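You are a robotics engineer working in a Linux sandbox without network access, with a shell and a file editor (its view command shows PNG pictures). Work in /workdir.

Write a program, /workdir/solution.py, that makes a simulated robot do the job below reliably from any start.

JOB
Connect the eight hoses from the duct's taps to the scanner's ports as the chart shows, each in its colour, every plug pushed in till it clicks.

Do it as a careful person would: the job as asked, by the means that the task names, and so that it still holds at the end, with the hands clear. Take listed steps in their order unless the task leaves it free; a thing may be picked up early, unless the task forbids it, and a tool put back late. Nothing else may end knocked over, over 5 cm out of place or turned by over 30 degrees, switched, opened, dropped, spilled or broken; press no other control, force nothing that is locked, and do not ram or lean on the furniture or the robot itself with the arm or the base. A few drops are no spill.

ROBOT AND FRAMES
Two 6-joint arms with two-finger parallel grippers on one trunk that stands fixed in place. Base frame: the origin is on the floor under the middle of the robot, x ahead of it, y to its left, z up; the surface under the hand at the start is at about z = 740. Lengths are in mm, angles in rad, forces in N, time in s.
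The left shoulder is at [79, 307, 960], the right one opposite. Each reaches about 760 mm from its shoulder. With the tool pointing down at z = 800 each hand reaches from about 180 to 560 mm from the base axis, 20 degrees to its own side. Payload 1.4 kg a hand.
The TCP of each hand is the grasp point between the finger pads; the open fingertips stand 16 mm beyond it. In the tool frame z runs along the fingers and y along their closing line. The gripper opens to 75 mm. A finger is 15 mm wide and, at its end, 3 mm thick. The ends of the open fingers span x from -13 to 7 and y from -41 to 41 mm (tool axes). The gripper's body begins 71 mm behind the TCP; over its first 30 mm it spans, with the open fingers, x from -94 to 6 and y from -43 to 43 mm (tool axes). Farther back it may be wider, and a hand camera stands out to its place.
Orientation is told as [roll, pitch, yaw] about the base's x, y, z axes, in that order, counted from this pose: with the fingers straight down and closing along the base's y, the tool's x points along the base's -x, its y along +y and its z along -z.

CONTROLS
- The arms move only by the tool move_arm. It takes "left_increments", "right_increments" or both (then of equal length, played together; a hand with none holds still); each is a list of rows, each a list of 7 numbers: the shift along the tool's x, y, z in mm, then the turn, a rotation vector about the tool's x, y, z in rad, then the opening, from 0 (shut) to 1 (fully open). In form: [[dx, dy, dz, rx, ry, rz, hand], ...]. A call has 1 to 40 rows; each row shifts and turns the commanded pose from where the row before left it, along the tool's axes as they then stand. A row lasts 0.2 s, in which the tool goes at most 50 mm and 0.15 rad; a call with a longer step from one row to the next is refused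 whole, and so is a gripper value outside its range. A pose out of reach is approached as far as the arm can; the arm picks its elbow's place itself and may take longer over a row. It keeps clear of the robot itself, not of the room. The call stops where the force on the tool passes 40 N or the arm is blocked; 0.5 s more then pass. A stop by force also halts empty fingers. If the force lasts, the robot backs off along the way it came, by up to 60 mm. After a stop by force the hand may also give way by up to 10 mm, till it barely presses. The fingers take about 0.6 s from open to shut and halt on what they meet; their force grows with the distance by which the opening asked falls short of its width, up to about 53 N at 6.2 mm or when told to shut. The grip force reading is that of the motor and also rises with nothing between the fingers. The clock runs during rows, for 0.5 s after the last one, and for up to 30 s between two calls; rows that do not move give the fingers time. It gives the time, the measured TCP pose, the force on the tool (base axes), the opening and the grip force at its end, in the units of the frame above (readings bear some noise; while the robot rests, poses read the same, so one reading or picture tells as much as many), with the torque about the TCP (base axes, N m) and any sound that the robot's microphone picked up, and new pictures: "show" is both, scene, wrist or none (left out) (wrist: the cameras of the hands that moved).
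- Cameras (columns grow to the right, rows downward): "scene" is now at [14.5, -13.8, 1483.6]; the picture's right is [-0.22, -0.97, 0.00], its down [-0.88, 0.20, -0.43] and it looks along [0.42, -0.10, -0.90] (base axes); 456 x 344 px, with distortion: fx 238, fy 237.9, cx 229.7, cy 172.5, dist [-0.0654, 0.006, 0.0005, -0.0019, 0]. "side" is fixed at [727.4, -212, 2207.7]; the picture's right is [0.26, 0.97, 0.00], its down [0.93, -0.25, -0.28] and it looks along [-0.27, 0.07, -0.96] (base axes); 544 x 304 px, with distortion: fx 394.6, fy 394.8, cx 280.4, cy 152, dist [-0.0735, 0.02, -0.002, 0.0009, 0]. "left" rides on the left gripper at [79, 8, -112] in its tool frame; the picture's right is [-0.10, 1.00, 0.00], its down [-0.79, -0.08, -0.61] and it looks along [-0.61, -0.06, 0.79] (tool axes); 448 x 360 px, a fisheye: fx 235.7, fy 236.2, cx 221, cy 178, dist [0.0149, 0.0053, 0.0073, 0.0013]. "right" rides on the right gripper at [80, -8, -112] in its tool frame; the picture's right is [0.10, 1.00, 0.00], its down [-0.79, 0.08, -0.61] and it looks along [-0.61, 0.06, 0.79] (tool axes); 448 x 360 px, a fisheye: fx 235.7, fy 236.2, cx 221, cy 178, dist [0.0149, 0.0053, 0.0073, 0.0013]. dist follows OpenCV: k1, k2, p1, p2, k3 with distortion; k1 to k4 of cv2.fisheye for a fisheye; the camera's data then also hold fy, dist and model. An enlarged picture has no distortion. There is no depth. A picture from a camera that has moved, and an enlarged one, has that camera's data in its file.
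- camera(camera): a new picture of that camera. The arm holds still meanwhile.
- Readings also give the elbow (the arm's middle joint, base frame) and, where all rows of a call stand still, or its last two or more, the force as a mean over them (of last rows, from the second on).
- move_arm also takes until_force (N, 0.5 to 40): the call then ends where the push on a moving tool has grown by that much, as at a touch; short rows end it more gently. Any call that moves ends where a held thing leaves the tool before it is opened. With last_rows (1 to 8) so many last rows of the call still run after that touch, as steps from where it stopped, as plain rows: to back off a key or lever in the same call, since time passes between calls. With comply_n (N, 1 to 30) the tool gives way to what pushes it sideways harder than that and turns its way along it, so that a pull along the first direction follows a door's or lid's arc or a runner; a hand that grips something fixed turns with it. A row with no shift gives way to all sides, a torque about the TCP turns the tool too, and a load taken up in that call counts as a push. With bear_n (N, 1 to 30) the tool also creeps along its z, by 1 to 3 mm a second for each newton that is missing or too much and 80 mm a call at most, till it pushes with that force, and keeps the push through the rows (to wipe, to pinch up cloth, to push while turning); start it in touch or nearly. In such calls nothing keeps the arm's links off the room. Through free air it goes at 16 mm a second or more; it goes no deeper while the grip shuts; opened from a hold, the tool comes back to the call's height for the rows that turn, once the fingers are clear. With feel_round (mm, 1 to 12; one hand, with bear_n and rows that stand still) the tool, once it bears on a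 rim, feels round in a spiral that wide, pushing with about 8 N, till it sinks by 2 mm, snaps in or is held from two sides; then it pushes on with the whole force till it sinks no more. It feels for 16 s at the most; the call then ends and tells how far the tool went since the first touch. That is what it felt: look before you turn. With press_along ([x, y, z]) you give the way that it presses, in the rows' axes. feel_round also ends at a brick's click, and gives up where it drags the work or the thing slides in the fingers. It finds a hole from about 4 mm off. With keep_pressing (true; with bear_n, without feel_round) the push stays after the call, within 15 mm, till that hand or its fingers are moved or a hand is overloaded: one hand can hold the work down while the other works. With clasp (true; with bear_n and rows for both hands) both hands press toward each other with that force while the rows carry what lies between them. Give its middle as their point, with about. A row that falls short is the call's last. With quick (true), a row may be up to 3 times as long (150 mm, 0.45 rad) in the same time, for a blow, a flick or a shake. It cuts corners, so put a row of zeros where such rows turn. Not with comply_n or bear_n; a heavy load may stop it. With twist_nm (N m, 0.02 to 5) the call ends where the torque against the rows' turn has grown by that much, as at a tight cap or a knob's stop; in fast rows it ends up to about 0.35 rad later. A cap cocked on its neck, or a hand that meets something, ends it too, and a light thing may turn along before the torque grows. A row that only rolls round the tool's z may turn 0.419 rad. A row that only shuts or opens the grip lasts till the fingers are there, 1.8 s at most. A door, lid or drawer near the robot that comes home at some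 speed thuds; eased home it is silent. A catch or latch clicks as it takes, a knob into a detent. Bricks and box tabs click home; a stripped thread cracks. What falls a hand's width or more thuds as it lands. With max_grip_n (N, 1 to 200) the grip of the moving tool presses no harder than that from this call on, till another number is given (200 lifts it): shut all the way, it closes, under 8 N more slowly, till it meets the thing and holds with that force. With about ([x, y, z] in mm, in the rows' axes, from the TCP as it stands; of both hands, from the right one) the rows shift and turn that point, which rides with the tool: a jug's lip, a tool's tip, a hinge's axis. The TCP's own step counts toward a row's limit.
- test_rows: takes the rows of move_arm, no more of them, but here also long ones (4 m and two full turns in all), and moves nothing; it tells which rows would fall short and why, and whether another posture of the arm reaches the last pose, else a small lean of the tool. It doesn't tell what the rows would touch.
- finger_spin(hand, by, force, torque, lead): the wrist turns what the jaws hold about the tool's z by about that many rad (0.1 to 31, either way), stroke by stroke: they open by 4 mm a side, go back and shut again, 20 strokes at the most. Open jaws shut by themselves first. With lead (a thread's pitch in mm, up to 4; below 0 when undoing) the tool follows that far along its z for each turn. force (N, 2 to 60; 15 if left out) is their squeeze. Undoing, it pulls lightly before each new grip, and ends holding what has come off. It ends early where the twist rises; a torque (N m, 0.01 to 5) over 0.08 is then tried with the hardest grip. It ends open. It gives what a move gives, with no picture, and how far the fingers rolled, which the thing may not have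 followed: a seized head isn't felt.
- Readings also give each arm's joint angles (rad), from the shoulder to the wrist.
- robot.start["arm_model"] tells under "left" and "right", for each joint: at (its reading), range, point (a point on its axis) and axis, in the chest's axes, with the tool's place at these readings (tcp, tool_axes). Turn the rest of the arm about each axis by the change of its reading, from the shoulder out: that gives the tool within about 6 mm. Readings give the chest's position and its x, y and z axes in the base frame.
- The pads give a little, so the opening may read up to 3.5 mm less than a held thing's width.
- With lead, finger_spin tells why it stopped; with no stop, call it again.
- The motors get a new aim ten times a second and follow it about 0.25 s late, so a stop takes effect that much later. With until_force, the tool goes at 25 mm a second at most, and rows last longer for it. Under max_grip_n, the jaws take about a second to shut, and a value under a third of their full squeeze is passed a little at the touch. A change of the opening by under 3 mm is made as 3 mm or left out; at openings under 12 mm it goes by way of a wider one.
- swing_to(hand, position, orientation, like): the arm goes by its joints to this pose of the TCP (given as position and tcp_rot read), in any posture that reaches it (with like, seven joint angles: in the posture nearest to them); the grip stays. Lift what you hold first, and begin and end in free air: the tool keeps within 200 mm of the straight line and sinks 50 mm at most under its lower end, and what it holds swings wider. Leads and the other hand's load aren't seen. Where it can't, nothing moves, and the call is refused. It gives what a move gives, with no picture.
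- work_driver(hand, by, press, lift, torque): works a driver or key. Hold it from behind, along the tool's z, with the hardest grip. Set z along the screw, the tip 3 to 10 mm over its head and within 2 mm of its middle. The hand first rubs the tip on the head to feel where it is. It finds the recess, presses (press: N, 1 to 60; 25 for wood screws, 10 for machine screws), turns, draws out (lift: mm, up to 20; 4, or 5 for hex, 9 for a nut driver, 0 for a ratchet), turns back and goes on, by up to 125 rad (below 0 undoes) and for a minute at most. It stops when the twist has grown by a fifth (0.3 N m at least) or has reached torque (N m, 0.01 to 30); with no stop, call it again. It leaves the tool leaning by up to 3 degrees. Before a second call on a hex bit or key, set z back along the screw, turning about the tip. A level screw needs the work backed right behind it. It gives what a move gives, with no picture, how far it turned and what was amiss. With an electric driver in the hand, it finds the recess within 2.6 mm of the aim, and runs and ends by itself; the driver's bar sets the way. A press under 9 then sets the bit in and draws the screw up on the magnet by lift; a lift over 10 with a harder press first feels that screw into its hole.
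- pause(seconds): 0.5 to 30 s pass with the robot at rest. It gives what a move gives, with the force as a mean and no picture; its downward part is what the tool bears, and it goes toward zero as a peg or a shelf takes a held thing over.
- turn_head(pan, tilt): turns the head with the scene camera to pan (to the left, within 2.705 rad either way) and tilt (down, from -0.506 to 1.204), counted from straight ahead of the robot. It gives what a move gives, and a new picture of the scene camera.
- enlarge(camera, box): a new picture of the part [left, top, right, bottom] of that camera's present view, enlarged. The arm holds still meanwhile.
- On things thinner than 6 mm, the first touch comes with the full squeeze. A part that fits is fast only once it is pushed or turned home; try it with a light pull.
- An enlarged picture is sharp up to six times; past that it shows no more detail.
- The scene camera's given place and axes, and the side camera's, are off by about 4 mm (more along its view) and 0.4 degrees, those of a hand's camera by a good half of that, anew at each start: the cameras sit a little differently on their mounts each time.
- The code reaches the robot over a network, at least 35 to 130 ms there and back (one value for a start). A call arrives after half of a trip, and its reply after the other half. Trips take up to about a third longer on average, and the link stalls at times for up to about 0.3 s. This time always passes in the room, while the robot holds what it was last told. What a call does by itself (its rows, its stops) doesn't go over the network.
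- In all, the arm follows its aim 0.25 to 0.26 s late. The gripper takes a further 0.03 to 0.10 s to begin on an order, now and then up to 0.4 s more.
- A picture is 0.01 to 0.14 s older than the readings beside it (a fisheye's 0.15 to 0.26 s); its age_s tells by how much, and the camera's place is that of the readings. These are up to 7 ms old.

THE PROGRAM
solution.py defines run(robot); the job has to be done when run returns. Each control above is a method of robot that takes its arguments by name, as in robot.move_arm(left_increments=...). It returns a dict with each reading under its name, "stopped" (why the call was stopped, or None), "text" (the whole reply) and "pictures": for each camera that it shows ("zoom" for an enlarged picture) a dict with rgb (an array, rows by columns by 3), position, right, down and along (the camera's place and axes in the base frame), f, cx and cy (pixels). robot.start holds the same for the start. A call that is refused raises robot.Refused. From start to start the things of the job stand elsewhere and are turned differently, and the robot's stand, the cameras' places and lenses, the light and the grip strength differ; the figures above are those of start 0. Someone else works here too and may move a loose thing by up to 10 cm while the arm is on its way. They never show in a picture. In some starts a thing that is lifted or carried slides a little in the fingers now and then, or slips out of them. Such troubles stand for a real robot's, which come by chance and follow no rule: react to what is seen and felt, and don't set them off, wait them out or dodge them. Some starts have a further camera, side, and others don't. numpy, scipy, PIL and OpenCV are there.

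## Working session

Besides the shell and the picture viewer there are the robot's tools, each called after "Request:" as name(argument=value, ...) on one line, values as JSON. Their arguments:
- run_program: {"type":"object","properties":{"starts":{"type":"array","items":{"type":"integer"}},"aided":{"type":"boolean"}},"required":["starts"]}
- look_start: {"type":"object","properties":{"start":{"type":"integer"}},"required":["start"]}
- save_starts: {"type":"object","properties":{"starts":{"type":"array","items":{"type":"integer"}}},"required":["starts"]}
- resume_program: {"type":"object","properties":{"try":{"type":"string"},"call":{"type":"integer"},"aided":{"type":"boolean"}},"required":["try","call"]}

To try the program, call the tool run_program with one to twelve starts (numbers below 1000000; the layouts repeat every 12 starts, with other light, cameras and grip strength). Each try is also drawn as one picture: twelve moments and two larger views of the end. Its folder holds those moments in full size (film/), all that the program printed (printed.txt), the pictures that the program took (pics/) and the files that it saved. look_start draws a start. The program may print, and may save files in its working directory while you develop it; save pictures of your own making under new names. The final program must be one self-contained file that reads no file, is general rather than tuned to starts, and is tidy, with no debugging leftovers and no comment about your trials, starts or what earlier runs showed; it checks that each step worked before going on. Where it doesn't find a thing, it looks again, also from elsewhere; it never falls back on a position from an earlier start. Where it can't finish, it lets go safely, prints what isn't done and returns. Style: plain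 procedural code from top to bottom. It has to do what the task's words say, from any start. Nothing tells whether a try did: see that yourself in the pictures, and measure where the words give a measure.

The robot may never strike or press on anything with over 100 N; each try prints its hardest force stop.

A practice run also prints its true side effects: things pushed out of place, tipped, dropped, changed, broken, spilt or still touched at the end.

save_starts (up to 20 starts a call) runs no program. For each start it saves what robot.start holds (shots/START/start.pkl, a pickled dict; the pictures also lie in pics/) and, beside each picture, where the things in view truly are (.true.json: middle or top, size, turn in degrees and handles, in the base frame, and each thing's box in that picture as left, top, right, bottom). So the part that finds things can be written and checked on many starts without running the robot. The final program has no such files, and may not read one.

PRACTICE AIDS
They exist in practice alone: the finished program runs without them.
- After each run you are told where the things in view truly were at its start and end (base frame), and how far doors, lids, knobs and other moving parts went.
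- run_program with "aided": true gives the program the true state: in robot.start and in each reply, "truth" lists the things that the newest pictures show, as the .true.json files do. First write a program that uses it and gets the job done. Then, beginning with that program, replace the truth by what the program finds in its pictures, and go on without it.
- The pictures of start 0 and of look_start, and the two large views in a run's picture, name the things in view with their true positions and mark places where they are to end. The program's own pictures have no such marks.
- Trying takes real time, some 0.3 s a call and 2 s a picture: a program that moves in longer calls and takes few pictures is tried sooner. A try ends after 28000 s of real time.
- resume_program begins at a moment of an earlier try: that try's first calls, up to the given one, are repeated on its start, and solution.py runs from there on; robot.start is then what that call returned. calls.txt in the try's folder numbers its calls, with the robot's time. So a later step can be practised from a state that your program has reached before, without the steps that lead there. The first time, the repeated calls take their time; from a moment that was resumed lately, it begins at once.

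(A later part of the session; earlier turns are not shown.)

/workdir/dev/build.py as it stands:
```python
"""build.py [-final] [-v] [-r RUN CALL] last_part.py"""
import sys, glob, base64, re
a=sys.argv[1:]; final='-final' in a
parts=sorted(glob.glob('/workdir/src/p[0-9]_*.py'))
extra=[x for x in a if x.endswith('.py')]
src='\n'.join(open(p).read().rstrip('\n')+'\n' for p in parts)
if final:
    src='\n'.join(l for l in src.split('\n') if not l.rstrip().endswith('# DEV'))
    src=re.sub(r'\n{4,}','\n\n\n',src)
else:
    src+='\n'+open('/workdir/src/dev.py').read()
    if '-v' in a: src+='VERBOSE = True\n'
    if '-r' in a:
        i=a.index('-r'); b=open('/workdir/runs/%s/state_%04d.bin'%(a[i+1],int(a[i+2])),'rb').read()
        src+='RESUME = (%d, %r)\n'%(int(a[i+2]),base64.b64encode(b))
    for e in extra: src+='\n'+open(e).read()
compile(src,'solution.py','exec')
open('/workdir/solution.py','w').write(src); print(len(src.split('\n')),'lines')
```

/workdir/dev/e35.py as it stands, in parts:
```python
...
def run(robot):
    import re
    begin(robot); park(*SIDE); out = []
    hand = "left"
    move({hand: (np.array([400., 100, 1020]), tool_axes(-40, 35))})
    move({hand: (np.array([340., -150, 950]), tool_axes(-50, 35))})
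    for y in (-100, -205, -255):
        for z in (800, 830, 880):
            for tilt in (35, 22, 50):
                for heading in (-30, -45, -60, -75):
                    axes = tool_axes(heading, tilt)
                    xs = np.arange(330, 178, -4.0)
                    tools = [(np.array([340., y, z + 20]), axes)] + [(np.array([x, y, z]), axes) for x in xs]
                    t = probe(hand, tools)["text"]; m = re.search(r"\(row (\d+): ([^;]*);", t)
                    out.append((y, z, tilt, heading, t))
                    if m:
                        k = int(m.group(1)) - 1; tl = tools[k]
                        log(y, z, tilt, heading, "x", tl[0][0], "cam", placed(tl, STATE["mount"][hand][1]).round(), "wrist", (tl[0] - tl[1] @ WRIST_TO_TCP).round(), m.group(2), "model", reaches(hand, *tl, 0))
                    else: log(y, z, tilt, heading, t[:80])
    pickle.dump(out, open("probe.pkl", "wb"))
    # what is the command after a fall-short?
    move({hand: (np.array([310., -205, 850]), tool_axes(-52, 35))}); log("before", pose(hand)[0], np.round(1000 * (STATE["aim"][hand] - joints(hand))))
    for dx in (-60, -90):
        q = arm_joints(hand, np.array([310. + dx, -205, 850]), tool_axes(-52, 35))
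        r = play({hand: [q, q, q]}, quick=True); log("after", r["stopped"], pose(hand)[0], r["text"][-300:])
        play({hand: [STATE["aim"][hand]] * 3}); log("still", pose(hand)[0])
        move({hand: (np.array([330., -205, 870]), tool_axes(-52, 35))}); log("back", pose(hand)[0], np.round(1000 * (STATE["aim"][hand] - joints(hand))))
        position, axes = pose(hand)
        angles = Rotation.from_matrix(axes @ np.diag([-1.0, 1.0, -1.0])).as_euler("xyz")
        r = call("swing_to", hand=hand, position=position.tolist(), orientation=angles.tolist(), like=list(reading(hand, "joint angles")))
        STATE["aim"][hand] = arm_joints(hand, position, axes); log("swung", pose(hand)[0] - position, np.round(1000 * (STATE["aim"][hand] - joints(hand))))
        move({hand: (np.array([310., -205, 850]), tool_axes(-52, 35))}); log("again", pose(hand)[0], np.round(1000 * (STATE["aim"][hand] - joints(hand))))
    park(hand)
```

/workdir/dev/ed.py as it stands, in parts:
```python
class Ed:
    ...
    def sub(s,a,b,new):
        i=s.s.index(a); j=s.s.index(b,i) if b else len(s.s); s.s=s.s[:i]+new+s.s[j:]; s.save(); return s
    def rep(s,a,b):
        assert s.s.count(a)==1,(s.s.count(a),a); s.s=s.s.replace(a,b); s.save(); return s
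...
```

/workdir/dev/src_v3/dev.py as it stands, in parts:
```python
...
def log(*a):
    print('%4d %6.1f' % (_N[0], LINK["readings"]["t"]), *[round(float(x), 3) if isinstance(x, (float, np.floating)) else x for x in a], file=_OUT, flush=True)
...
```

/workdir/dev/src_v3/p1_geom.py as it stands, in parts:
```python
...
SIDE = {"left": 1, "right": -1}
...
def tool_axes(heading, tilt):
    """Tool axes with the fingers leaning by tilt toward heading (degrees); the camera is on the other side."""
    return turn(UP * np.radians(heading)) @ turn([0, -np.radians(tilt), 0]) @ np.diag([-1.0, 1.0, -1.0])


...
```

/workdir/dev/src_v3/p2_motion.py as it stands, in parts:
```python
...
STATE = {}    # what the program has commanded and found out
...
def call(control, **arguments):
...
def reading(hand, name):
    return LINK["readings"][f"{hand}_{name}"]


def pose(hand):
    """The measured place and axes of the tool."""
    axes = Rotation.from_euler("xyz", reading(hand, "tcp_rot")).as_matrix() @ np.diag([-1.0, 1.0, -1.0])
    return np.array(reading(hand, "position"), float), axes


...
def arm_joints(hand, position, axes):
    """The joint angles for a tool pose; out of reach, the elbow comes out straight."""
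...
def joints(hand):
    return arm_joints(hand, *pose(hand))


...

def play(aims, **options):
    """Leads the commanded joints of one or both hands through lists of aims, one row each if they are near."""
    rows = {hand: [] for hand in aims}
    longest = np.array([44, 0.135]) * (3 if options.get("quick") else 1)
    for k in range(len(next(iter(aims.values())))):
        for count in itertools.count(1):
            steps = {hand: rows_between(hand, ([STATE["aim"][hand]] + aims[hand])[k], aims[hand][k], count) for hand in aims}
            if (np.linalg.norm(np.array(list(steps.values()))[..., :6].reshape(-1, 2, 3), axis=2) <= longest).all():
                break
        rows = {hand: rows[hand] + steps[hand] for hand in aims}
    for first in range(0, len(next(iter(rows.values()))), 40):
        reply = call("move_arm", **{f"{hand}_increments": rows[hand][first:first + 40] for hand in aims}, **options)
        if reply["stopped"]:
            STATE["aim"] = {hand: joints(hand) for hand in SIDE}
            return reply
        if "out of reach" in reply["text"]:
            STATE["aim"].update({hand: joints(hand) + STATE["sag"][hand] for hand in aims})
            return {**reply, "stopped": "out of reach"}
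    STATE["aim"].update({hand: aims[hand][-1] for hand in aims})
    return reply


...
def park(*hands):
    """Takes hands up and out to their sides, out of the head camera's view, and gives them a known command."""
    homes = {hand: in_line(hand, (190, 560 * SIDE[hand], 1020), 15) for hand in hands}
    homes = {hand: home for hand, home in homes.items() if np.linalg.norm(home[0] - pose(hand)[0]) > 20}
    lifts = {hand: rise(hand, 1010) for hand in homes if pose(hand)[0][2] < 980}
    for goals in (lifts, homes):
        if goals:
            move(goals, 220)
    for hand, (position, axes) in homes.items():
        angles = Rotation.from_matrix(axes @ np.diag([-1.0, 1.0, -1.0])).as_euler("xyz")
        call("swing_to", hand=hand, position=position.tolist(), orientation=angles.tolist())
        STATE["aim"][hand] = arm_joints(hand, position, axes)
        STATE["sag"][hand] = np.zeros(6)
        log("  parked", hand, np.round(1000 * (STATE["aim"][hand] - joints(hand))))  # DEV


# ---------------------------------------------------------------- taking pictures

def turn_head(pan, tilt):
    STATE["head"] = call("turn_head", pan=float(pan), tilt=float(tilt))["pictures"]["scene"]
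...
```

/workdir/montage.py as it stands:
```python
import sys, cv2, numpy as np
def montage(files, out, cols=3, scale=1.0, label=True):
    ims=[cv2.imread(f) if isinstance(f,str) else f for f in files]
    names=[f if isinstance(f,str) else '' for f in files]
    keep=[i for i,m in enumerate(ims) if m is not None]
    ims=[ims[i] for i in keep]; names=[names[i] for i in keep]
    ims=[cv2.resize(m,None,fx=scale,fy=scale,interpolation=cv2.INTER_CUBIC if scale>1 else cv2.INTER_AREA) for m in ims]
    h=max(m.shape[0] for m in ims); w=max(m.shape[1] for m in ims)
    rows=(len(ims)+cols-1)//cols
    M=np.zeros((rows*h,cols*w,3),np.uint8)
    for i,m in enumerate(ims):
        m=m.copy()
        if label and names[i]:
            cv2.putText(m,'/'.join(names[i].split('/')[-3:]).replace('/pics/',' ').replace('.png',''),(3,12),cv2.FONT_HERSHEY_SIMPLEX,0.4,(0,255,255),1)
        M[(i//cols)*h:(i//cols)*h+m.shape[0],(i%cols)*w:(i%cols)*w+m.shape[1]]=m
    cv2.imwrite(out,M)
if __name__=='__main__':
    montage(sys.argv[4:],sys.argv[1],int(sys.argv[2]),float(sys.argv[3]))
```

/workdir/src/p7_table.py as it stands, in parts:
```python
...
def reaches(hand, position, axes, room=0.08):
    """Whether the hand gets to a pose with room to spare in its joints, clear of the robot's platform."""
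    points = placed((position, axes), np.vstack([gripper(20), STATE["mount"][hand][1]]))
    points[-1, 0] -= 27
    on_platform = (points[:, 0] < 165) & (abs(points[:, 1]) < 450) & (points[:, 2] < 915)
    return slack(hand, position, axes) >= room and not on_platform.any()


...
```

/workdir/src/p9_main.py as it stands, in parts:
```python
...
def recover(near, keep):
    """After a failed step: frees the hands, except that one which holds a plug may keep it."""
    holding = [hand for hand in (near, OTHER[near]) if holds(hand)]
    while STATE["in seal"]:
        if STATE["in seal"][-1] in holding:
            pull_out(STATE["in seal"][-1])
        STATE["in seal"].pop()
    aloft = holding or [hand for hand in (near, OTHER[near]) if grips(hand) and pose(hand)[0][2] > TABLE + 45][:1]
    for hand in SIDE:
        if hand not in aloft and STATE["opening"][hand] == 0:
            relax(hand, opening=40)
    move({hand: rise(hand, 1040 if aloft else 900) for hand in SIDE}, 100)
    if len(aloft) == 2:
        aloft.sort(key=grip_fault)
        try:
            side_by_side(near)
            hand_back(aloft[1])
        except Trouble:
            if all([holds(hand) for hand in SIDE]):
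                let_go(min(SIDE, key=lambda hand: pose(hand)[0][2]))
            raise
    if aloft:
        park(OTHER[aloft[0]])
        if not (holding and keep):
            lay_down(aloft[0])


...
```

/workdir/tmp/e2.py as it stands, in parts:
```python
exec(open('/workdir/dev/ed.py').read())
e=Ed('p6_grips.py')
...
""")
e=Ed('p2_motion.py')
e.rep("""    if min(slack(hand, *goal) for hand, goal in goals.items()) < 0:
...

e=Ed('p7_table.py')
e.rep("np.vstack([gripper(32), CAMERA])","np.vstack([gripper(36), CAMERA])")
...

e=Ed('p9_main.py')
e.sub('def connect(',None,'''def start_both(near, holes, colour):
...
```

```bash
cd /workdir && cut -c13-260 runs/052_start47/out.txt | sed 's/the arm would meet the robot.s body/BODY/'
```

```text
mount left [ 0.78  0.33 -2.45] [0.94 0.97 1.1 ]
mount right [-0.67 -0.27  0.67] [0.9  0.99 1.14]
  parked left [ 3. -2.  4. -0. -2. -0.]
  parked right [-1.  1.  1.  1.  3.  1.]
-100 800 35 -30 x 294.0 cam [186. -28. 846.] wrist [243. -70. 961.] BODY model False
-100 800 35 -45 x 266.0 cam [180.  -3. 846.] wrist [224. -58. 961.] BODY model False
-100 800 35 -60 x 238.0 cam [180.  16. 846.] wrist [208. -49. 961.] BODY model False
-100 800 35 -75 x 230.0 cam [204.  27. 846.] wrist [215. -43. 961.] BODY model True
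-100 800 22 -30 x 214.0 cam [118. -35. 874.] wrist [195. -89. 971.] BODY model False
-100 800 22 -45 x 222.0 cam [146. -13. 874.] wrist [207. -85. 971.] BODY model False
-100 800 22 -60 x 230.0 cam [179.   4. 874.] wrist [219. -81. 971.] BODY model False
-100 800 22 -75 x 230.0 cam [208.  14. 874.] wrist [224. -79. 971.] BODY model True
-100 800 50 -30 x 298.0 cam [183. -25. 811.] wrist [212. -50. 941.] BODY model False
-100 800 50 -45 x 274.0 cam [183.   2. 811.] wrist [204. -30. 941.] BODY model False
-100 800 50 -60 x 242.0 cam [180.  23. 811.] wrist [192. -14. 941.] BODY model False
-100 800 50 -75 x 234.0 cam [206.  34. 811.] wrist [208.  -4. 941.] BODY model True
-100 830 35 -30 x 210.0 cam [102. -28. 876.] wrist [159. -70. 991.] BODY model False
-100 830 35 -45 x 218.0 cam [132.  -3. 876.] wrist [176. -58. 991.] BODY model False
-100 830 35 -60 x 222.0 cam [164.  16. 876.] wrist [192. -49. 991.] BODY model False
-100 830 35 -75 x 218.0 cam [192.  27. 876.] wrist [203. -43. 991.] BODY model False
-100 830 22 -30 x 202.0 cam [106. -35. 904.] wrist [ 183.  -89. 1001.] BODY model False
-100 830 22 -45 x 206.0 cam [130. -13. 904.] wrist [ 191.  -85. 1001.] BODY model False
-100 830 22 -60 x 218.0 cam [167.   4. 904.] wrist [ 207.  -81. 1001.] BODY model False
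-100 830 22 -75 x 218.0 cam [196.  14. 904.] wrist [ 212.  -79. 1001.] BODY model True
-100 830 50 -30 x 298.0 cam [183. -25. 841.] wrist [212. -50. 971.] BODY model False
-100 830 50 -45 x 274.0 cam [183.   2. 841.] wrist [204. -30. 971.] BODY model False
-100 830 50 -60 x 242.0 cam [180.  23. 841.] wrist [192. -14. 971.] BODY model False
-100 830 50 -75 x 230.0 cam [202.  34. 841.] wrist [204.  -4. 971.] BODY model True
-100 880 35 -30 every row is in reach
-100 880 35 -45 every row is in reach
-100 880 35 -60 every row is in reach
-100 880 35 -75 every row is in reach
-100 880 22 -30 every row is in reach
-100 880 22 -45 every row is in reach
-100 880 22 -60 every row is in reach
-100 880 22 -75 every row is in reach
-100 880 50 -30 every row is in reach
-100 880 50 -45 every row is in reach
-100 880 50 -60 every row is in reach
-100 880 50 -75 every row is in reach
-205 800 35 -30 x 294.0 cam [ 186. -133.  846.] wrist [ 243. -175.  961.] BODY model False
-205 800 35 -45 x 266.0 cam [ 180. -108.  846.] wrist [ 224. -163.  961.] BODY model False
-205 800 35 -60 x 238.0 cam [180. -89. 846.] wrist [ 208. -154.  961.] BODY model False
-205 800 35 -75 x 230.0 cam [204. -78. 846.] wrist [ 215. -148.  961.] BODY model True
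-205 800 22 -30 x 340.0 cam [ 244. -140.  894.] wrist [ 321. -194.  991.] the arm can't take that pose from this posture model False
-205 800 22 -45 x 340.0 cam [ 264. -118.  894.] wrist [ 325. -190.  991.] the arm can't take that pose from this posture model False
-205 800 22 -60 x 230.0 cam [ 179. -101.  874.] wrist [ 219. -186.  971.] BODY model False
-205 800 22 -75 x 340.0 cam [318. -91. 894.] wrist [ 334. -184.  991.] the arm can't take that pose from this posture model False
-205 800 50 -30 x 298.0 cam [ 183. -130.  811.] wrist [ 212. -155.  941.] BODY model False
-205 800 50 -45 x 274.0 cam [ 183. -103.  811.] wrist [ 204. -135.  941.] BODY model False
-205 800 50 -60 x 242.0 cam [180. -82. 811.] wrist [ 192. -119.  941.] BODY model False
-205 800 50 -75 x 234.0 cam [206. -71. 811.] wrist [ 208. -109.  941.] BODY model True
-205 830 35 -30 x 210.0 cam [ 102. -133.  876.] wrist [ 159. -175.  991.] BODY model False
-205 830 35 -45 x 218.0 cam [ 132. -108.  876.] wrist [ 176. -163.  991.] BODY model False
-205 830 35 -60 x 222.0 cam [164. -89. 876.] wrist [ 192. -154.  991.] BODY model False
-205 830 35 -75 x 222.0 cam [196. -78. 876.] wrist [ 207. -148.  991.] BODY model True
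-205 830 22 -30 x 340.0 cam [ 244. -140.  924.] wrist [ 321. -194. 1021.] the arm can't take that pose from this posture model False
-205 830 22 -45 x 340.0 cam [ 264. -118.  924.] wrist [ 325. -190. 1021.] the arm can't take that pose from this posture model False
-205 830 22 -60 x 340.0 cam [ 289. -101.  924.] wrist [ 329. -186. 1021.] the arm can't take that pose from this posture model False
-205 830 22 -75 x 340.0 cam [318. -91. 924.] wrist [ 334. -184. 1021.] the arm can't take that pose from this posture model False
-205 830 50 -30 x 298.0 cam [ 183. -130.  841.] wrist [ 212. -155.  971.] BODY model False
-205 830 50 -45 x 274.0 cam [ 183. -103.  841.] wrist [ 204. -135.  971.] BODY model False
-205 830 50 -60 x 242.0 cam [180. -82. 841.] wrist [ 192. -119.  971.] BODY model False
-205 830 50 -75 x 230.0 cam [202. -71. 841.] wrist [ 204. -109.  971.] BODY model True
-205 880 35 -30 every row is in reach
-205 880 35 -45 every row is in reach
-205 880 35 -60 every row is in reach
-205 880 35 -75 every row is in reach
-205 880 22 -30 x 340.0 cam [ 244. -140.  974.] wrist [ 321. -194. 1071.] the arm can't take that pose from this posture model False
-205 880 22 -45 x 340.0 cam [ 264. -118.  974.] wrist [ 325. -190. 1071.] the arm can't take that pose from this posture model False
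-205 880 22 -60 x 340.0 cam [ 289. -101.  974.] wrist [ 329. -186. 1071.] the arm can't take that pose from this posture model False
-205 880 22 -75 x 340.0 cam [318. -91. 974.] wrist [ 334. -184. 1071.] the arm can't take that pose from this posture model False
-205 880 50 -30 every row is in reach
-205 880 50 -45 every row is in reach
-205 880 50 -60 every row is in reach
-205 880 50 -75 every row is in reach
-255 800 35 -30 x 340.0 cam [ 232. -183.  866.] wrist [ 289. -225.  981.] the arm is stretched model False
-255 800 35 -45 x 266.0 cam [ 180. -158.  846.] wrist [ 224. -213.  961.] BODY model False
-255 800 35 -60 x 238.0 cam [ 180. -139.  846.] wrist [ 208. -204.  961.] BODY model False
-255 800 35 -75 x 230.0 cam [ 204. -128.  846.] wrist [ 215. -198.  961.] BODY model True
-255 800 22 -30 x 340.0 cam [ 244. -190.  894.] wrist [ 321. -244.  991.] the arm can't take that pose from this posture model False
-255 800 22 -45 x 340.0 cam [ 264. -168.  894.] wrist [ 325. -240.  991.] the arm can't take that pose from this posture model False
-255 800 22 -60 x 340.0 cam [ 289. -151.  894.] wrist [ 329. -236.  991.] the arm can't take that pose from this posture model False
-255 800 22 -75 x 340.0 cam [ 318. -141.  894.] wrist [ 334. -234.  991.] the arm can't take that pose from this posture model False
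-255 800 50 -30 x 298.0 cam [ 183. -180.  811.] wrist [ 212. -205.  941.] BODY model False
-255 800 50 -45 x 274.0 cam [ 183. -153.  811.] wrist [ 204. -185.  941.] BODY model False
-255 800 50 -60 x 242.0 cam [ 180. -132.  811.] wrist [ 192. -169.  941.] BODY model False
-255 800 50 -75 x 234.0 cam [ 206. -121.  811.] wrist [ 208. -159.  941.] BODY model True
-255 830 35 -30 x 340.0 cam [ 232. -183.  896.] wrist [ 289. -225. 1011.] the arm is stretched model False
-255 830 35 -45 x 340.0 cam [ 254. -158.  896.] wrist [ 298. -213. 1011.] the arm is stretched model False
-255 830 35 -60 x 222.0 cam [ 164. -139.  876.] wrist [ 192. -204.  991.] BODY model False
-255 830 35 -75 x 222.0 cam [ 196. -128.  876.] wrist [ 207. -198.  991.] BODY model True
-255 830 22 -30 x 340.0 cam [ 244. -190.  924.] wrist [ 321. -244. 1021.] the arm can't take that pose from this posture model False
-255 830 22 -45 x 340.0 cam [ 264. -168.  924.] wrist [ 325. -240. 1021.] the arm can't take that pose from this posture model False
-255 830 22 -60 x 340.0 cam [ 289. -151.  924.] wrist [ 329. -236. 1021.] the arm can't take that pose from this posture model False
-255 830 22 -75 x 340.0 cam [ 318. -141.  924.] wrist [ 334. -234. 1021.] the arm can't take that pose from this posture model False
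-255 830 50 -30 x 298.0 cam [ 183. -180.  841.] wrist [ 212. -205.  971.] BODY model False
-255 830 50 -45 x 274.0 cam [ 183. -153.  841.] wrist [ 204. -185.  971.] BODY model False
-255 830 50 -60 x 242.0 cam [ 180. -132.  841.] wrist [ 192. -169.  971.] BODY model False
-255 830 50 -75 x 230.0 cam [ 202. -121.  841.] wrist [ 204. -159.  971.] BODY model True
-255 880 35 -30 x 340.0 cam [ 232. -183.  946.] wrist [ 289. -225. 1061.] the arm can't take that pose from this posture model False
-255 880 35 -45 x 340.0 cam [ 254. -158.  946.] wrist [ 298. -213. 1061.] the arm can't take that pose from this posture model False
-255 880 35 -60 x 340.0 cam [ 282. -139.  946.] wrist [ 310. -204. 1061.] the arm is stretched model False
-255 880 35 -75 x 340.0 cam [ 314. -128.  946.] wrist [ 325. -198. 1061.] the arm is stretched model False
-255 880 22 -30 x 340.0 cam [ 244. -190.  974.] wrist [ 321. -244. 1071.] the arm can't take that pose from this posture model False
-255 880 22 -45 x 340.0 cam [ 264. -168.  974.] wrist [ 325. -240. 1071.] the arm can't take that pose from this posture model False
-255 880 22 -60 x 340.0 cam [ 289. -151.  974.] wrist [ 329. -236. 1071.] the arm can't take that pose from this posture model False
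-255 880 22 -75 x 340.0 cam [ 318. -141.  974.] wrist [ 334. -234. 1071.] the arm can't take that pose from this posture model False
-255 880 50 -30 x 190.0 cam [  75. -180.  891.] wrist [ 104. -205. 1021.] the arm would meet the other arm model False
-255 880 50 -45 every row is in reach
-255 880 50 -60 every row is in reach
-255 880 50 -75 every row is in reach
before [ 309.  -204.2  850.8] [ -5.  19. -20.  -9.  11.   5.]
after None [ 246.  -203.1  839.7] 0
angles: [-1.105, 0.007, 0.0, 1.646, 1.223, 1.574, 0.002]
 [70.0, -318.9, 1224.0]
allow a turn about the tool's z of: [1.222, -1.745]
on: [-0.0, 0.0, 960.0]
[[1.0, 0.0, 0.0], [0.0, 1.0, 0.0], [0.0, 0.0, 1.0]]
lt: [0.077, 1.077]
still [ 246.  -203.   839.7]
back [ 331.7 -202.7  868.7] [  2.  17. -21.   9. -10.  -7.]
swung [ 0.  -0.5  1.4] [ 1. -0.  6. -4. -0. -0.]
again [ 309.2 -207.   849.6] [ -5. -12.  16. -24.  10.   8.]
after None [ 218.5 -205.8  844.7] 1
angles: [-1.105, 0.007, 0.0, 1.646, 1.223, 1.574, 0.002]
 [70.0, -318.9, 1224.0]
allow a turn about the tool's z of: [0.175, -1.571]
on: [-0.0, 0.0, 960.0]
[[1.0, 0.0, 0.0], [0.0, 1.0, 0.0], [0.0, 0.0, 1.0]]
lt: [0.077, 1.077]
still [ 219.  -205.6  844.4]
back [ 332.7 -204.5  871.6] [  1.  10.  -3.  -0. -13.  -9.]
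swung [0.6 0.2 1. ] [-1.  2. -1.  1.  1.  2.]
again [ 308.7 -205.8  844.6] [ -5. -21.  16. -18.   4.   8.]
  move l [ 309. -206.  985.] err [ 2.5 -1.3 13.4] [-1.7 -0.8 -0.1] sag [-1  0 22 -9 -2  1] F [-0.1, 0.6, 0.9]
  parked left [  0.  -5. -11.   2.   5.   2.]
```

```bash
cd /workdir && cd runs/051_start44 && ls film && cd ../.. && python3 montage.py tmp/m.png 4 0.65 runs/051_start44/{0221_held,0222_held,0226_find,0234_watch,0235_held,0236_find,0238_watch,0240_watch,0277_find,0283_watch,0291_watch,0300_find}.jpg
```

```text
00_0s.png
01_29s.png
02_72s.png
03_95s.png
04_138s.png
05_191s.png
06_265s.png
07_363s.png
08_507s.png
09_596s.png
10_674s.png
11_745s.png
```

View /workdir/tmp/m.png

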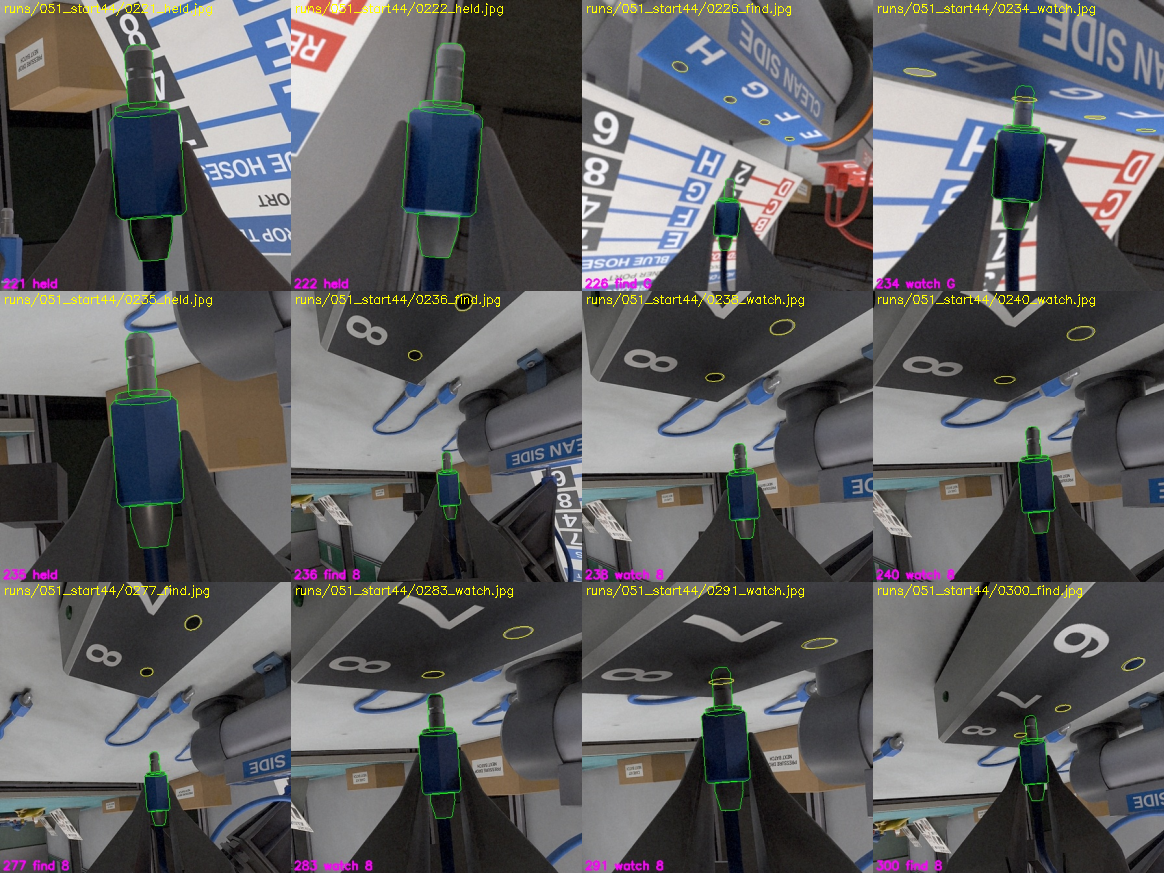

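```bash
cd /workdir && python3 - <<'EOF'
s=open('dev/e35.py').read()
s=s.replace("for y in (-100, -205, -255):","for y in (-205,):").replace("(800, 830, 880)","(720, 750, 780, 810)").replace("(35, 22, 50)","(30, 42, 55, 62)").replace("(-30, -45, -60, -75)","(-40, -52, -62)")
s=s.replace("np.array([340., y, z + 20])","np.array([330., y, z + 10])")
s=s.replace("850]), tool_axes(-52, 35)","815]), tool_axes(-52, 55)").replace("870]), tool_axes(-52, 35)","870]), tool_axes(-52, 55)").replace('r["text"][-300:]','""')
s=s.replace('r = play({hand: [q, q, q]}, quick=True)','r = play({hand: [q, q, q]}, quick=dx < -70)')
open('dev/e35.py','w').write(s)
EOF
python3 dev/build.py dev/e35.py
```

```text
1963 lines
```

Request:
run_program(starts=[47])

```text
start 47: the program ran to its end; ended at 41 s after 71 calls; force stops 0; side effects: none; picture: runs/053_start47/film.png
truly, at the start (base frame, mm): red test hose middle [379.0, 439.0, 744.0]; red hose plug middle [371.0, 337.0, 747.0], turned -173.0 degrees; red hose plug middle [412.0, 342.0, 747.0], turned -173.0 degrees; red test hose middle [461.0, 373.0, 745.0]; red hose plug middle [415.0, 280.0, 747.0], turned 167.0 degrees; red hose plug middle [463.0, 270.0, 747.0], turned 169.0 degrees; red test hose middle [549.0, 285.0, 749.0]; red hose plug middle [514.0, 185.0, 747.0], turned -172.0 degrees; red hose plug middle [556.0, 191.0, 747.0], turned -172.0 degrees; red test hose middle [516.0, 362.0, 745.0]; red hose plug middle [550.0, 265.0, 747.0], turned -147.0 degrees; red hose plug middle [591.0, 290.0, 747.0], turned -146.0 degrees; blue test hose middle [352.0, -345.0, 744.0]; blue hose plug middle [345.0, -243.0, 747.0], turned -8.0 degrees; blue hose plug middle [386.0, -248.0, 747.0],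 turned -8.0 degrees; blue test hose middle [446.0, -393.0, 744.0]
truly, at the end (base frame, mm): red test hose middle [379.0, 439.0, 744.0]; red hose plug middle [371.0, 337.0, 747.0], turned -173.0 degrees; red hose plug middle [412.0, 342.0, 747.0], turned -173.0 degrees; red test hose middle [461.0, 373.0, 745.0]; red hose plug middle [415.0, 280.0, 747.0], turned 167.0 degrees; red hose plug middle [463.0, 270.0, 747.0], turned 169.0 degrees; red test hose middle [549.0, 285.0, 749.0]; red hose plug middle [514.0, 185.0, 747.0], turned -172.0 degrees; red hose plug middle [556.0, 191.0, 747.0], turned -172.0 degrees; red test hose middle [516.0, 362.0, 745.0]; red hose plug middle [550.0, 265.0, 747.0], turned -147.0 degrees; red hose plug middle [591.0, 290.0, 747.0], turned -146.0 degrees; blue test hose middle [352.0, -345.0, 744.0]; blue hose plug middle [345.0, -243.0, 747.0], turned -8.0 degrees; blue hose plug middle [386.0, -248.0, 747.0], turned -8.0 degrees; blue test hose middle [446.0, -393.0, 744.0]
```

```bash
cd /workdir && cut -c13-260 runs/053_start47/out.txt | sed 's/the arm would meet the robot.s body/BODY/'
```

```text
mount left [ 0.78  0.33 -2.45] [0.94 0.97 1.1 ]
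mount right [-0.67 -0.27  0.67] [0.9  0.99 1.14]
  parked left [ 3. -3.  5. -1. -3.  3.]
  parked right [-2.  1.  2.  4.  7. -0.]
-205 720 30 -40 x 270.0 cam [ 179. -119.  777.] wrist [ 235. -176.  886.] BODY model False
-205 720 30 -52 x 250.0 cam [ 179. -102.  777.] wrist [ 222. -170.  886.] BODY model False
-205 720 30 -62 x 226.0 cam [174. -91. 777.] wrist [ 205. -165.  886.] BODY model False
-205 720 42 -40 x 242.0 cam [ 144. -113.  750.] wrist [ 182. -154.  873.] BODY model False
-205 720 42 -52 x 230.0 cam [154. -94. 750.] wrist [ 182. -143.  873.] BODY model False
-205 720 42 -62 x 222.0 cam [166. -83. 750.] wrist [ 185. -136.  873.] BODY model False
-205 720 55 -40 x 286.0 cam [ 186. -111.  719.] wrist [ 201. -134.  851.] BODY model False
-205 720 55 -52 x 274.0 cam [196. -92. 719.] wrist [ 206. -118.  851.] BODY model True
-205 720 55 -62 x 262.0 cam [204. -80. 719.] wrist [ 210. -107.  851.] BODY model True
-205 720 62 -40 x 322.0 cam [ 223. -111.  702.] wrist [ 225. -124.  837.] BODY model True
-205 720 62 -52 x 306.0 cam [228. -93. 702.] wrist [ 228. -106.  837.] BODY model True
-205 720 62 -62 x 290.0 cam [233. -81. 702.] wrist [231. -94. 837.] BODY model True
-205 750 30 -40 x 274.0 cam [ 183. -119.  807.] wrist [ 239. -176.  916.] BODY model False
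-205 750 30 -52 x 250.0 cam [ 179. -102.  807.] wrist [ 222. -170.  916.] BODY model False
-205 750 30 -62 x 230.0 cam [178. -91. 807.] wrist [ 209. -165.  916.] BODY model False
-205 750 42 -40 x 278.0 cam [ 180. -113.  780.] wrist [ 218. -154.  903.] BODY model False
-205 750 42 -52 x 254.0 cam [178. -94. 780.] wrist [ 206. -143.  903.] BODY model False
-205 750 42 -62 x 234.0 cam [178. -83. 780.] wrist [ 197. -136.  903.] BODY model False
-205 750 55 -40 x 262.0 cam [ 162. -111.  749.] wrist [ 177. -134.  881.] BODY model False
-205 750 55 -52 x 246.0 cam [168. -92. 749.] wrist [ 178. -118.  881.] BODY model False
-205 750 55 -62 x 234.0 cam [176. -80. 749.] wrist [ 182. -107.  881.] BODY model False
-205 750 62 -40 x 290.0 cam [ 191. -111.  732.] wrist [ 193. -124.  867.] BODY model False
-205 750 62 -52 x 270.0 cam [192. -93. 732.] wrist [ 192. -106.  867.] BODY model False
-205 750 62 -62 x 254.0 cam [197. -81. 732.] wrist [195. -94. 867.] BODY model False
-205 780 30 -40 x 274.0 cam [ 183. -119.  837.] wrist [ 239. -176.  946.] BODY model False
-205 780 30 -52 x 250.0 cam [ 179. -102.  837.] wrist [ 222. -170.  946.] BODY model False
-205 780 30 -62 x 230.0 cam [178. -91. 837.] wrist [ 209. -165.  946.] BODY model False
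-205 780 42 -40 x 282.0 cam [ 184. -113.  810.] wrist [ 222. -154.  933.] BODY model False
-205 780 42 -52 x 258.0 cam [182. -94. 810.] wrist [ 210. -143.  933.] BODY model False
-205 780 42 -62 x 234.0 cam [178. -83. 810.] wrist [ 197. -136.  933.] BODY model False
-205 780 55 -40 x 266.0 cam [ 166. -111.  779.] wrist [ 181. -134.  911.] BODY model False
-205 780 55 -52 x 246.0 cam [168. -92. 779.] wrist [ 178. -118.  911.] BODY model False
-205 780 55 -62 x 238.0 cam [180. -80. 779.] wrist [ 186. -107.  911.] BODY model False
-205 780 62 -40 x 262.0 cam [ 163. -111.  762.] wrist [ 165. -124.  897.] BODY model False
-205 780 62 -52 x 246.0 cam [168. -93. 762.] wrist [ 168. -106.  897.] BODY model False
-205 780 62 -62 x 242.0 cam [185. -81. 762.] wrist [183. -94. 897.] BODY model False
-205 810 30 -40 x 262.0 cam [ 171. -119.  867.] wrist [ 227. -176.  976.] BODY model False
-205 810 30 -52 x 242.0 cam [ 171. -102.  867.] wrist [ 214. -170.  976.] BODY model False
-205 810 30 -62 x 230.0 cam [178. -91. 867.] wrist [ 209. -165.  976.] BODY model False
-205 810 42 -40 x 282.0 cam [ 184. -113.  840.] wrist [ 222. -154.  963.] BODY model False
-205 810 42 -52 x 258.0 cam [182. -94. 840.] wrist [ 210. -143.  963.] BODY model False
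-205 810 42 -62 x 234.0 cam [178. -83. 840.] wrist [ 197. -136.  963.] BODY model False
-205 810 55 -40 x 286.0 cam [ 186. -111.  809.] wrist [ 201. -134.  941.] BODY model False
-205 810 55 -52 x 262.0 cam [184. -92. 809.] wrist [ 194. -118.  941.] BODY model False
-205 810 55 -62 x 238.0 cam [180. -80. 809.] wrist [ 186. -107.  941.] BODY model False
-205 810 62 -40 x 282.0 cam [ 183. -111.  792.] wrist [ 185. -124.  927.] BODY model False
-205 810 62 -52 x 262.0 cam [184. -93. 792.] wrist [ 184. -106.  927.] BODY model False
-205 810 62 -62 x 242.0 cam [185. -81. 792.] wrist [183. -94. 927.] BODY model False
before [ 309.2 -204.7  817.1] [-3. 20. -6. -0.  5. -7.]
  !! move_arm ["left hand out of reach, approached as far as the arm can: row 2 (row 2: BODY; short by 17.0 mm and 0.0 rad)"]
after out of reach [ 271.6 -201.4  804.2] 
still [ 271.5 -201.4  804.1]
back [ 326.9 -203.7  873.2] [  7.  16. -38.  25.  -1. -18.]
swung [-0.4 -0.2 -0.4] [ 1. -1. -0.  1. -1.  0.]
again [ 312.4 -206.3  812.2] [ -5.  15.   3. -10.   9.   4.]
  !! move_arm ["left hand out of reach, approached as far as the arm can: row 1 (row 1: BODY; short by 47.0 mm and 0.017 rad)"]
after out of reach [ 270.8 -202.2  799.6] 
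still [ 270.6 -202.2  799.6]
back [ 327.8 -202.2  875. ] [  4.  24. -40.  17.   0. -32.]
swung [-0.6 -0.5 -0.5] [ 1. -1.  0.  1.  1.  0.]
again [ 311.7 -208.1  810.9] [ -4.  14.  10. -17.   9.  -2.]
  parked left [ 3.  2.  3. -2. -3.  8.]
```

```bash
cd /workdir && python3 - <<'EOF'
exec(open('/workdir/dev/ed.py').read()); e=Ed('p2_motion.py')
e.rep('''        if "out of reach" in reply["text"]:
            STATE["aim"].update({hand: joints(hand) + STATE["sag"][hand] for hand in aims})
            return''','''        if "out of reach" in reply["text"]:
            for hand in aims:
                settle(hand)
            return''')
e.rep('''def play(aims, **options):''','''def swing(hand, position, axes, **options):
    """Takes a hand to a pose by its joints, which leaves it with a known command."""
    angles = Rotation.from_matrix(axes @ np.diag([-1.0, 1.0, -1.0])).as_euler("xyz")
    reply = call("swing_to", hand=hand, position=position.tolist(), orientation=angles.tolist(), **options)
    STATE["aim"][hand] = arm_joints(hand, position, axes)
    if reply["stopped"]:
        STATE["aim"] = {hand: joints(hand) for hand in SIDE}
    STATE["sag"][hand] = np.zeros(6)
    log("  swung", hand, np.round(1000 * (STATE["aim"][hand] - joints(hand))))  # DEV


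def settle(hand):
    """Makes a hand's present pose its command, which is unknown after a move that fell short."""
    try:
        swing(hand, *pose(hand), like=list(reading(hand, "joint angles")))
    except Trouble:
        log("NOTE not settled")  # DEV
        STATE["aim"][hand] = joints(hand) + STATE["sag"][hand]


def play(aims, **options):''')
e.sub('''    for hand, (position, axes) in homes.items():
        angles =''','''

# ---------------------------------------------------------------- taking pictures''','''    for hand, home in homes.items():
        swing(hand, *home)
''')
e=Ed('p7_table.py'); e.rep("points[-1, 0] -= 27","points[-1, 0] -= 30")
e=Ed('p9_main.py'); e.rep('''    if len(aloft) == 2:
        aloft.sort''','''    for hand in aloft:
        settle(hand)
    if len(aloft) == 2:
        aloft.sort''')
EOF
python3 dev/build.py; cat dev/sum.py | head -40
```

```text
1943 lines
import sys,re,glob
for d in sys.argv[1:]:
    L=open(d+'/out.txt').read().split('\n'); print('##',d); cur=''
    for l in L:
        t=l[12:]; n=l[:4].strip()
        if t.startswith('======'):
            if cur: print(cur)
            cur=n+' '+''.join(re.findall(r"'(\w)'",t))+':'
        elif t.startswith('choices'): cur+=' S'
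        elif t.startswith('pinched'): cur+=' P(%s)'%t.split()[1]
        elif t.startswith('lying'): cur+='l'
        elif t.startswith('  hangs at'): m=re.search(r'\((-?\d+),',t); cur+=' H'+('' if not m or m.group(1)=='87' else m.group(1))
        elif t.startswith('hanging'): cur+='h'
        elif t.startswith('standing'): cur+='~'
        elif t.startswith('faults'): cur+=' f'+'/'.join(re.findall(r'\d\.\d+',t))
        elif t.startswith('ENTER'): w=t.split(); cur+=' %s%s'%(w[2],'+' if w[-1]=='True' else '-')
        elif t.startswith('SEAL'): w=t.split(); cur+=' %s:%s/%.1f'%(w[2],w[3],float(w[4])) if (w[3]!='14' or float(w[4])<5.5) else ''
        elif t.startswith('SEAT'): w=t.split(); cur+=' %s@%s'%(w[2],w[3])
        elif t.startswith('LOST'): cur+=' LOST(%s)'%n
        elif t.startswith('TROUBLE'): cur+=' !%s[%s]'%(n,t[8:])
        elif t.startswith('NOTE'): cur+=' <%s>'%t[5:]
        elif '!!' in t and ('stopped' in t or 'thud' in t):
            cur+=' (%s %s)'%(n,' '.join(k for k in ('thud','blocked','left the tool','force','body') if k in t))
    print(cur)
```

```bash
cd /workdir && rm -rf dev/src_v4 && cp -r src dev/src_v4 && python3 dev/build.py
```

```text
1943 lines
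```

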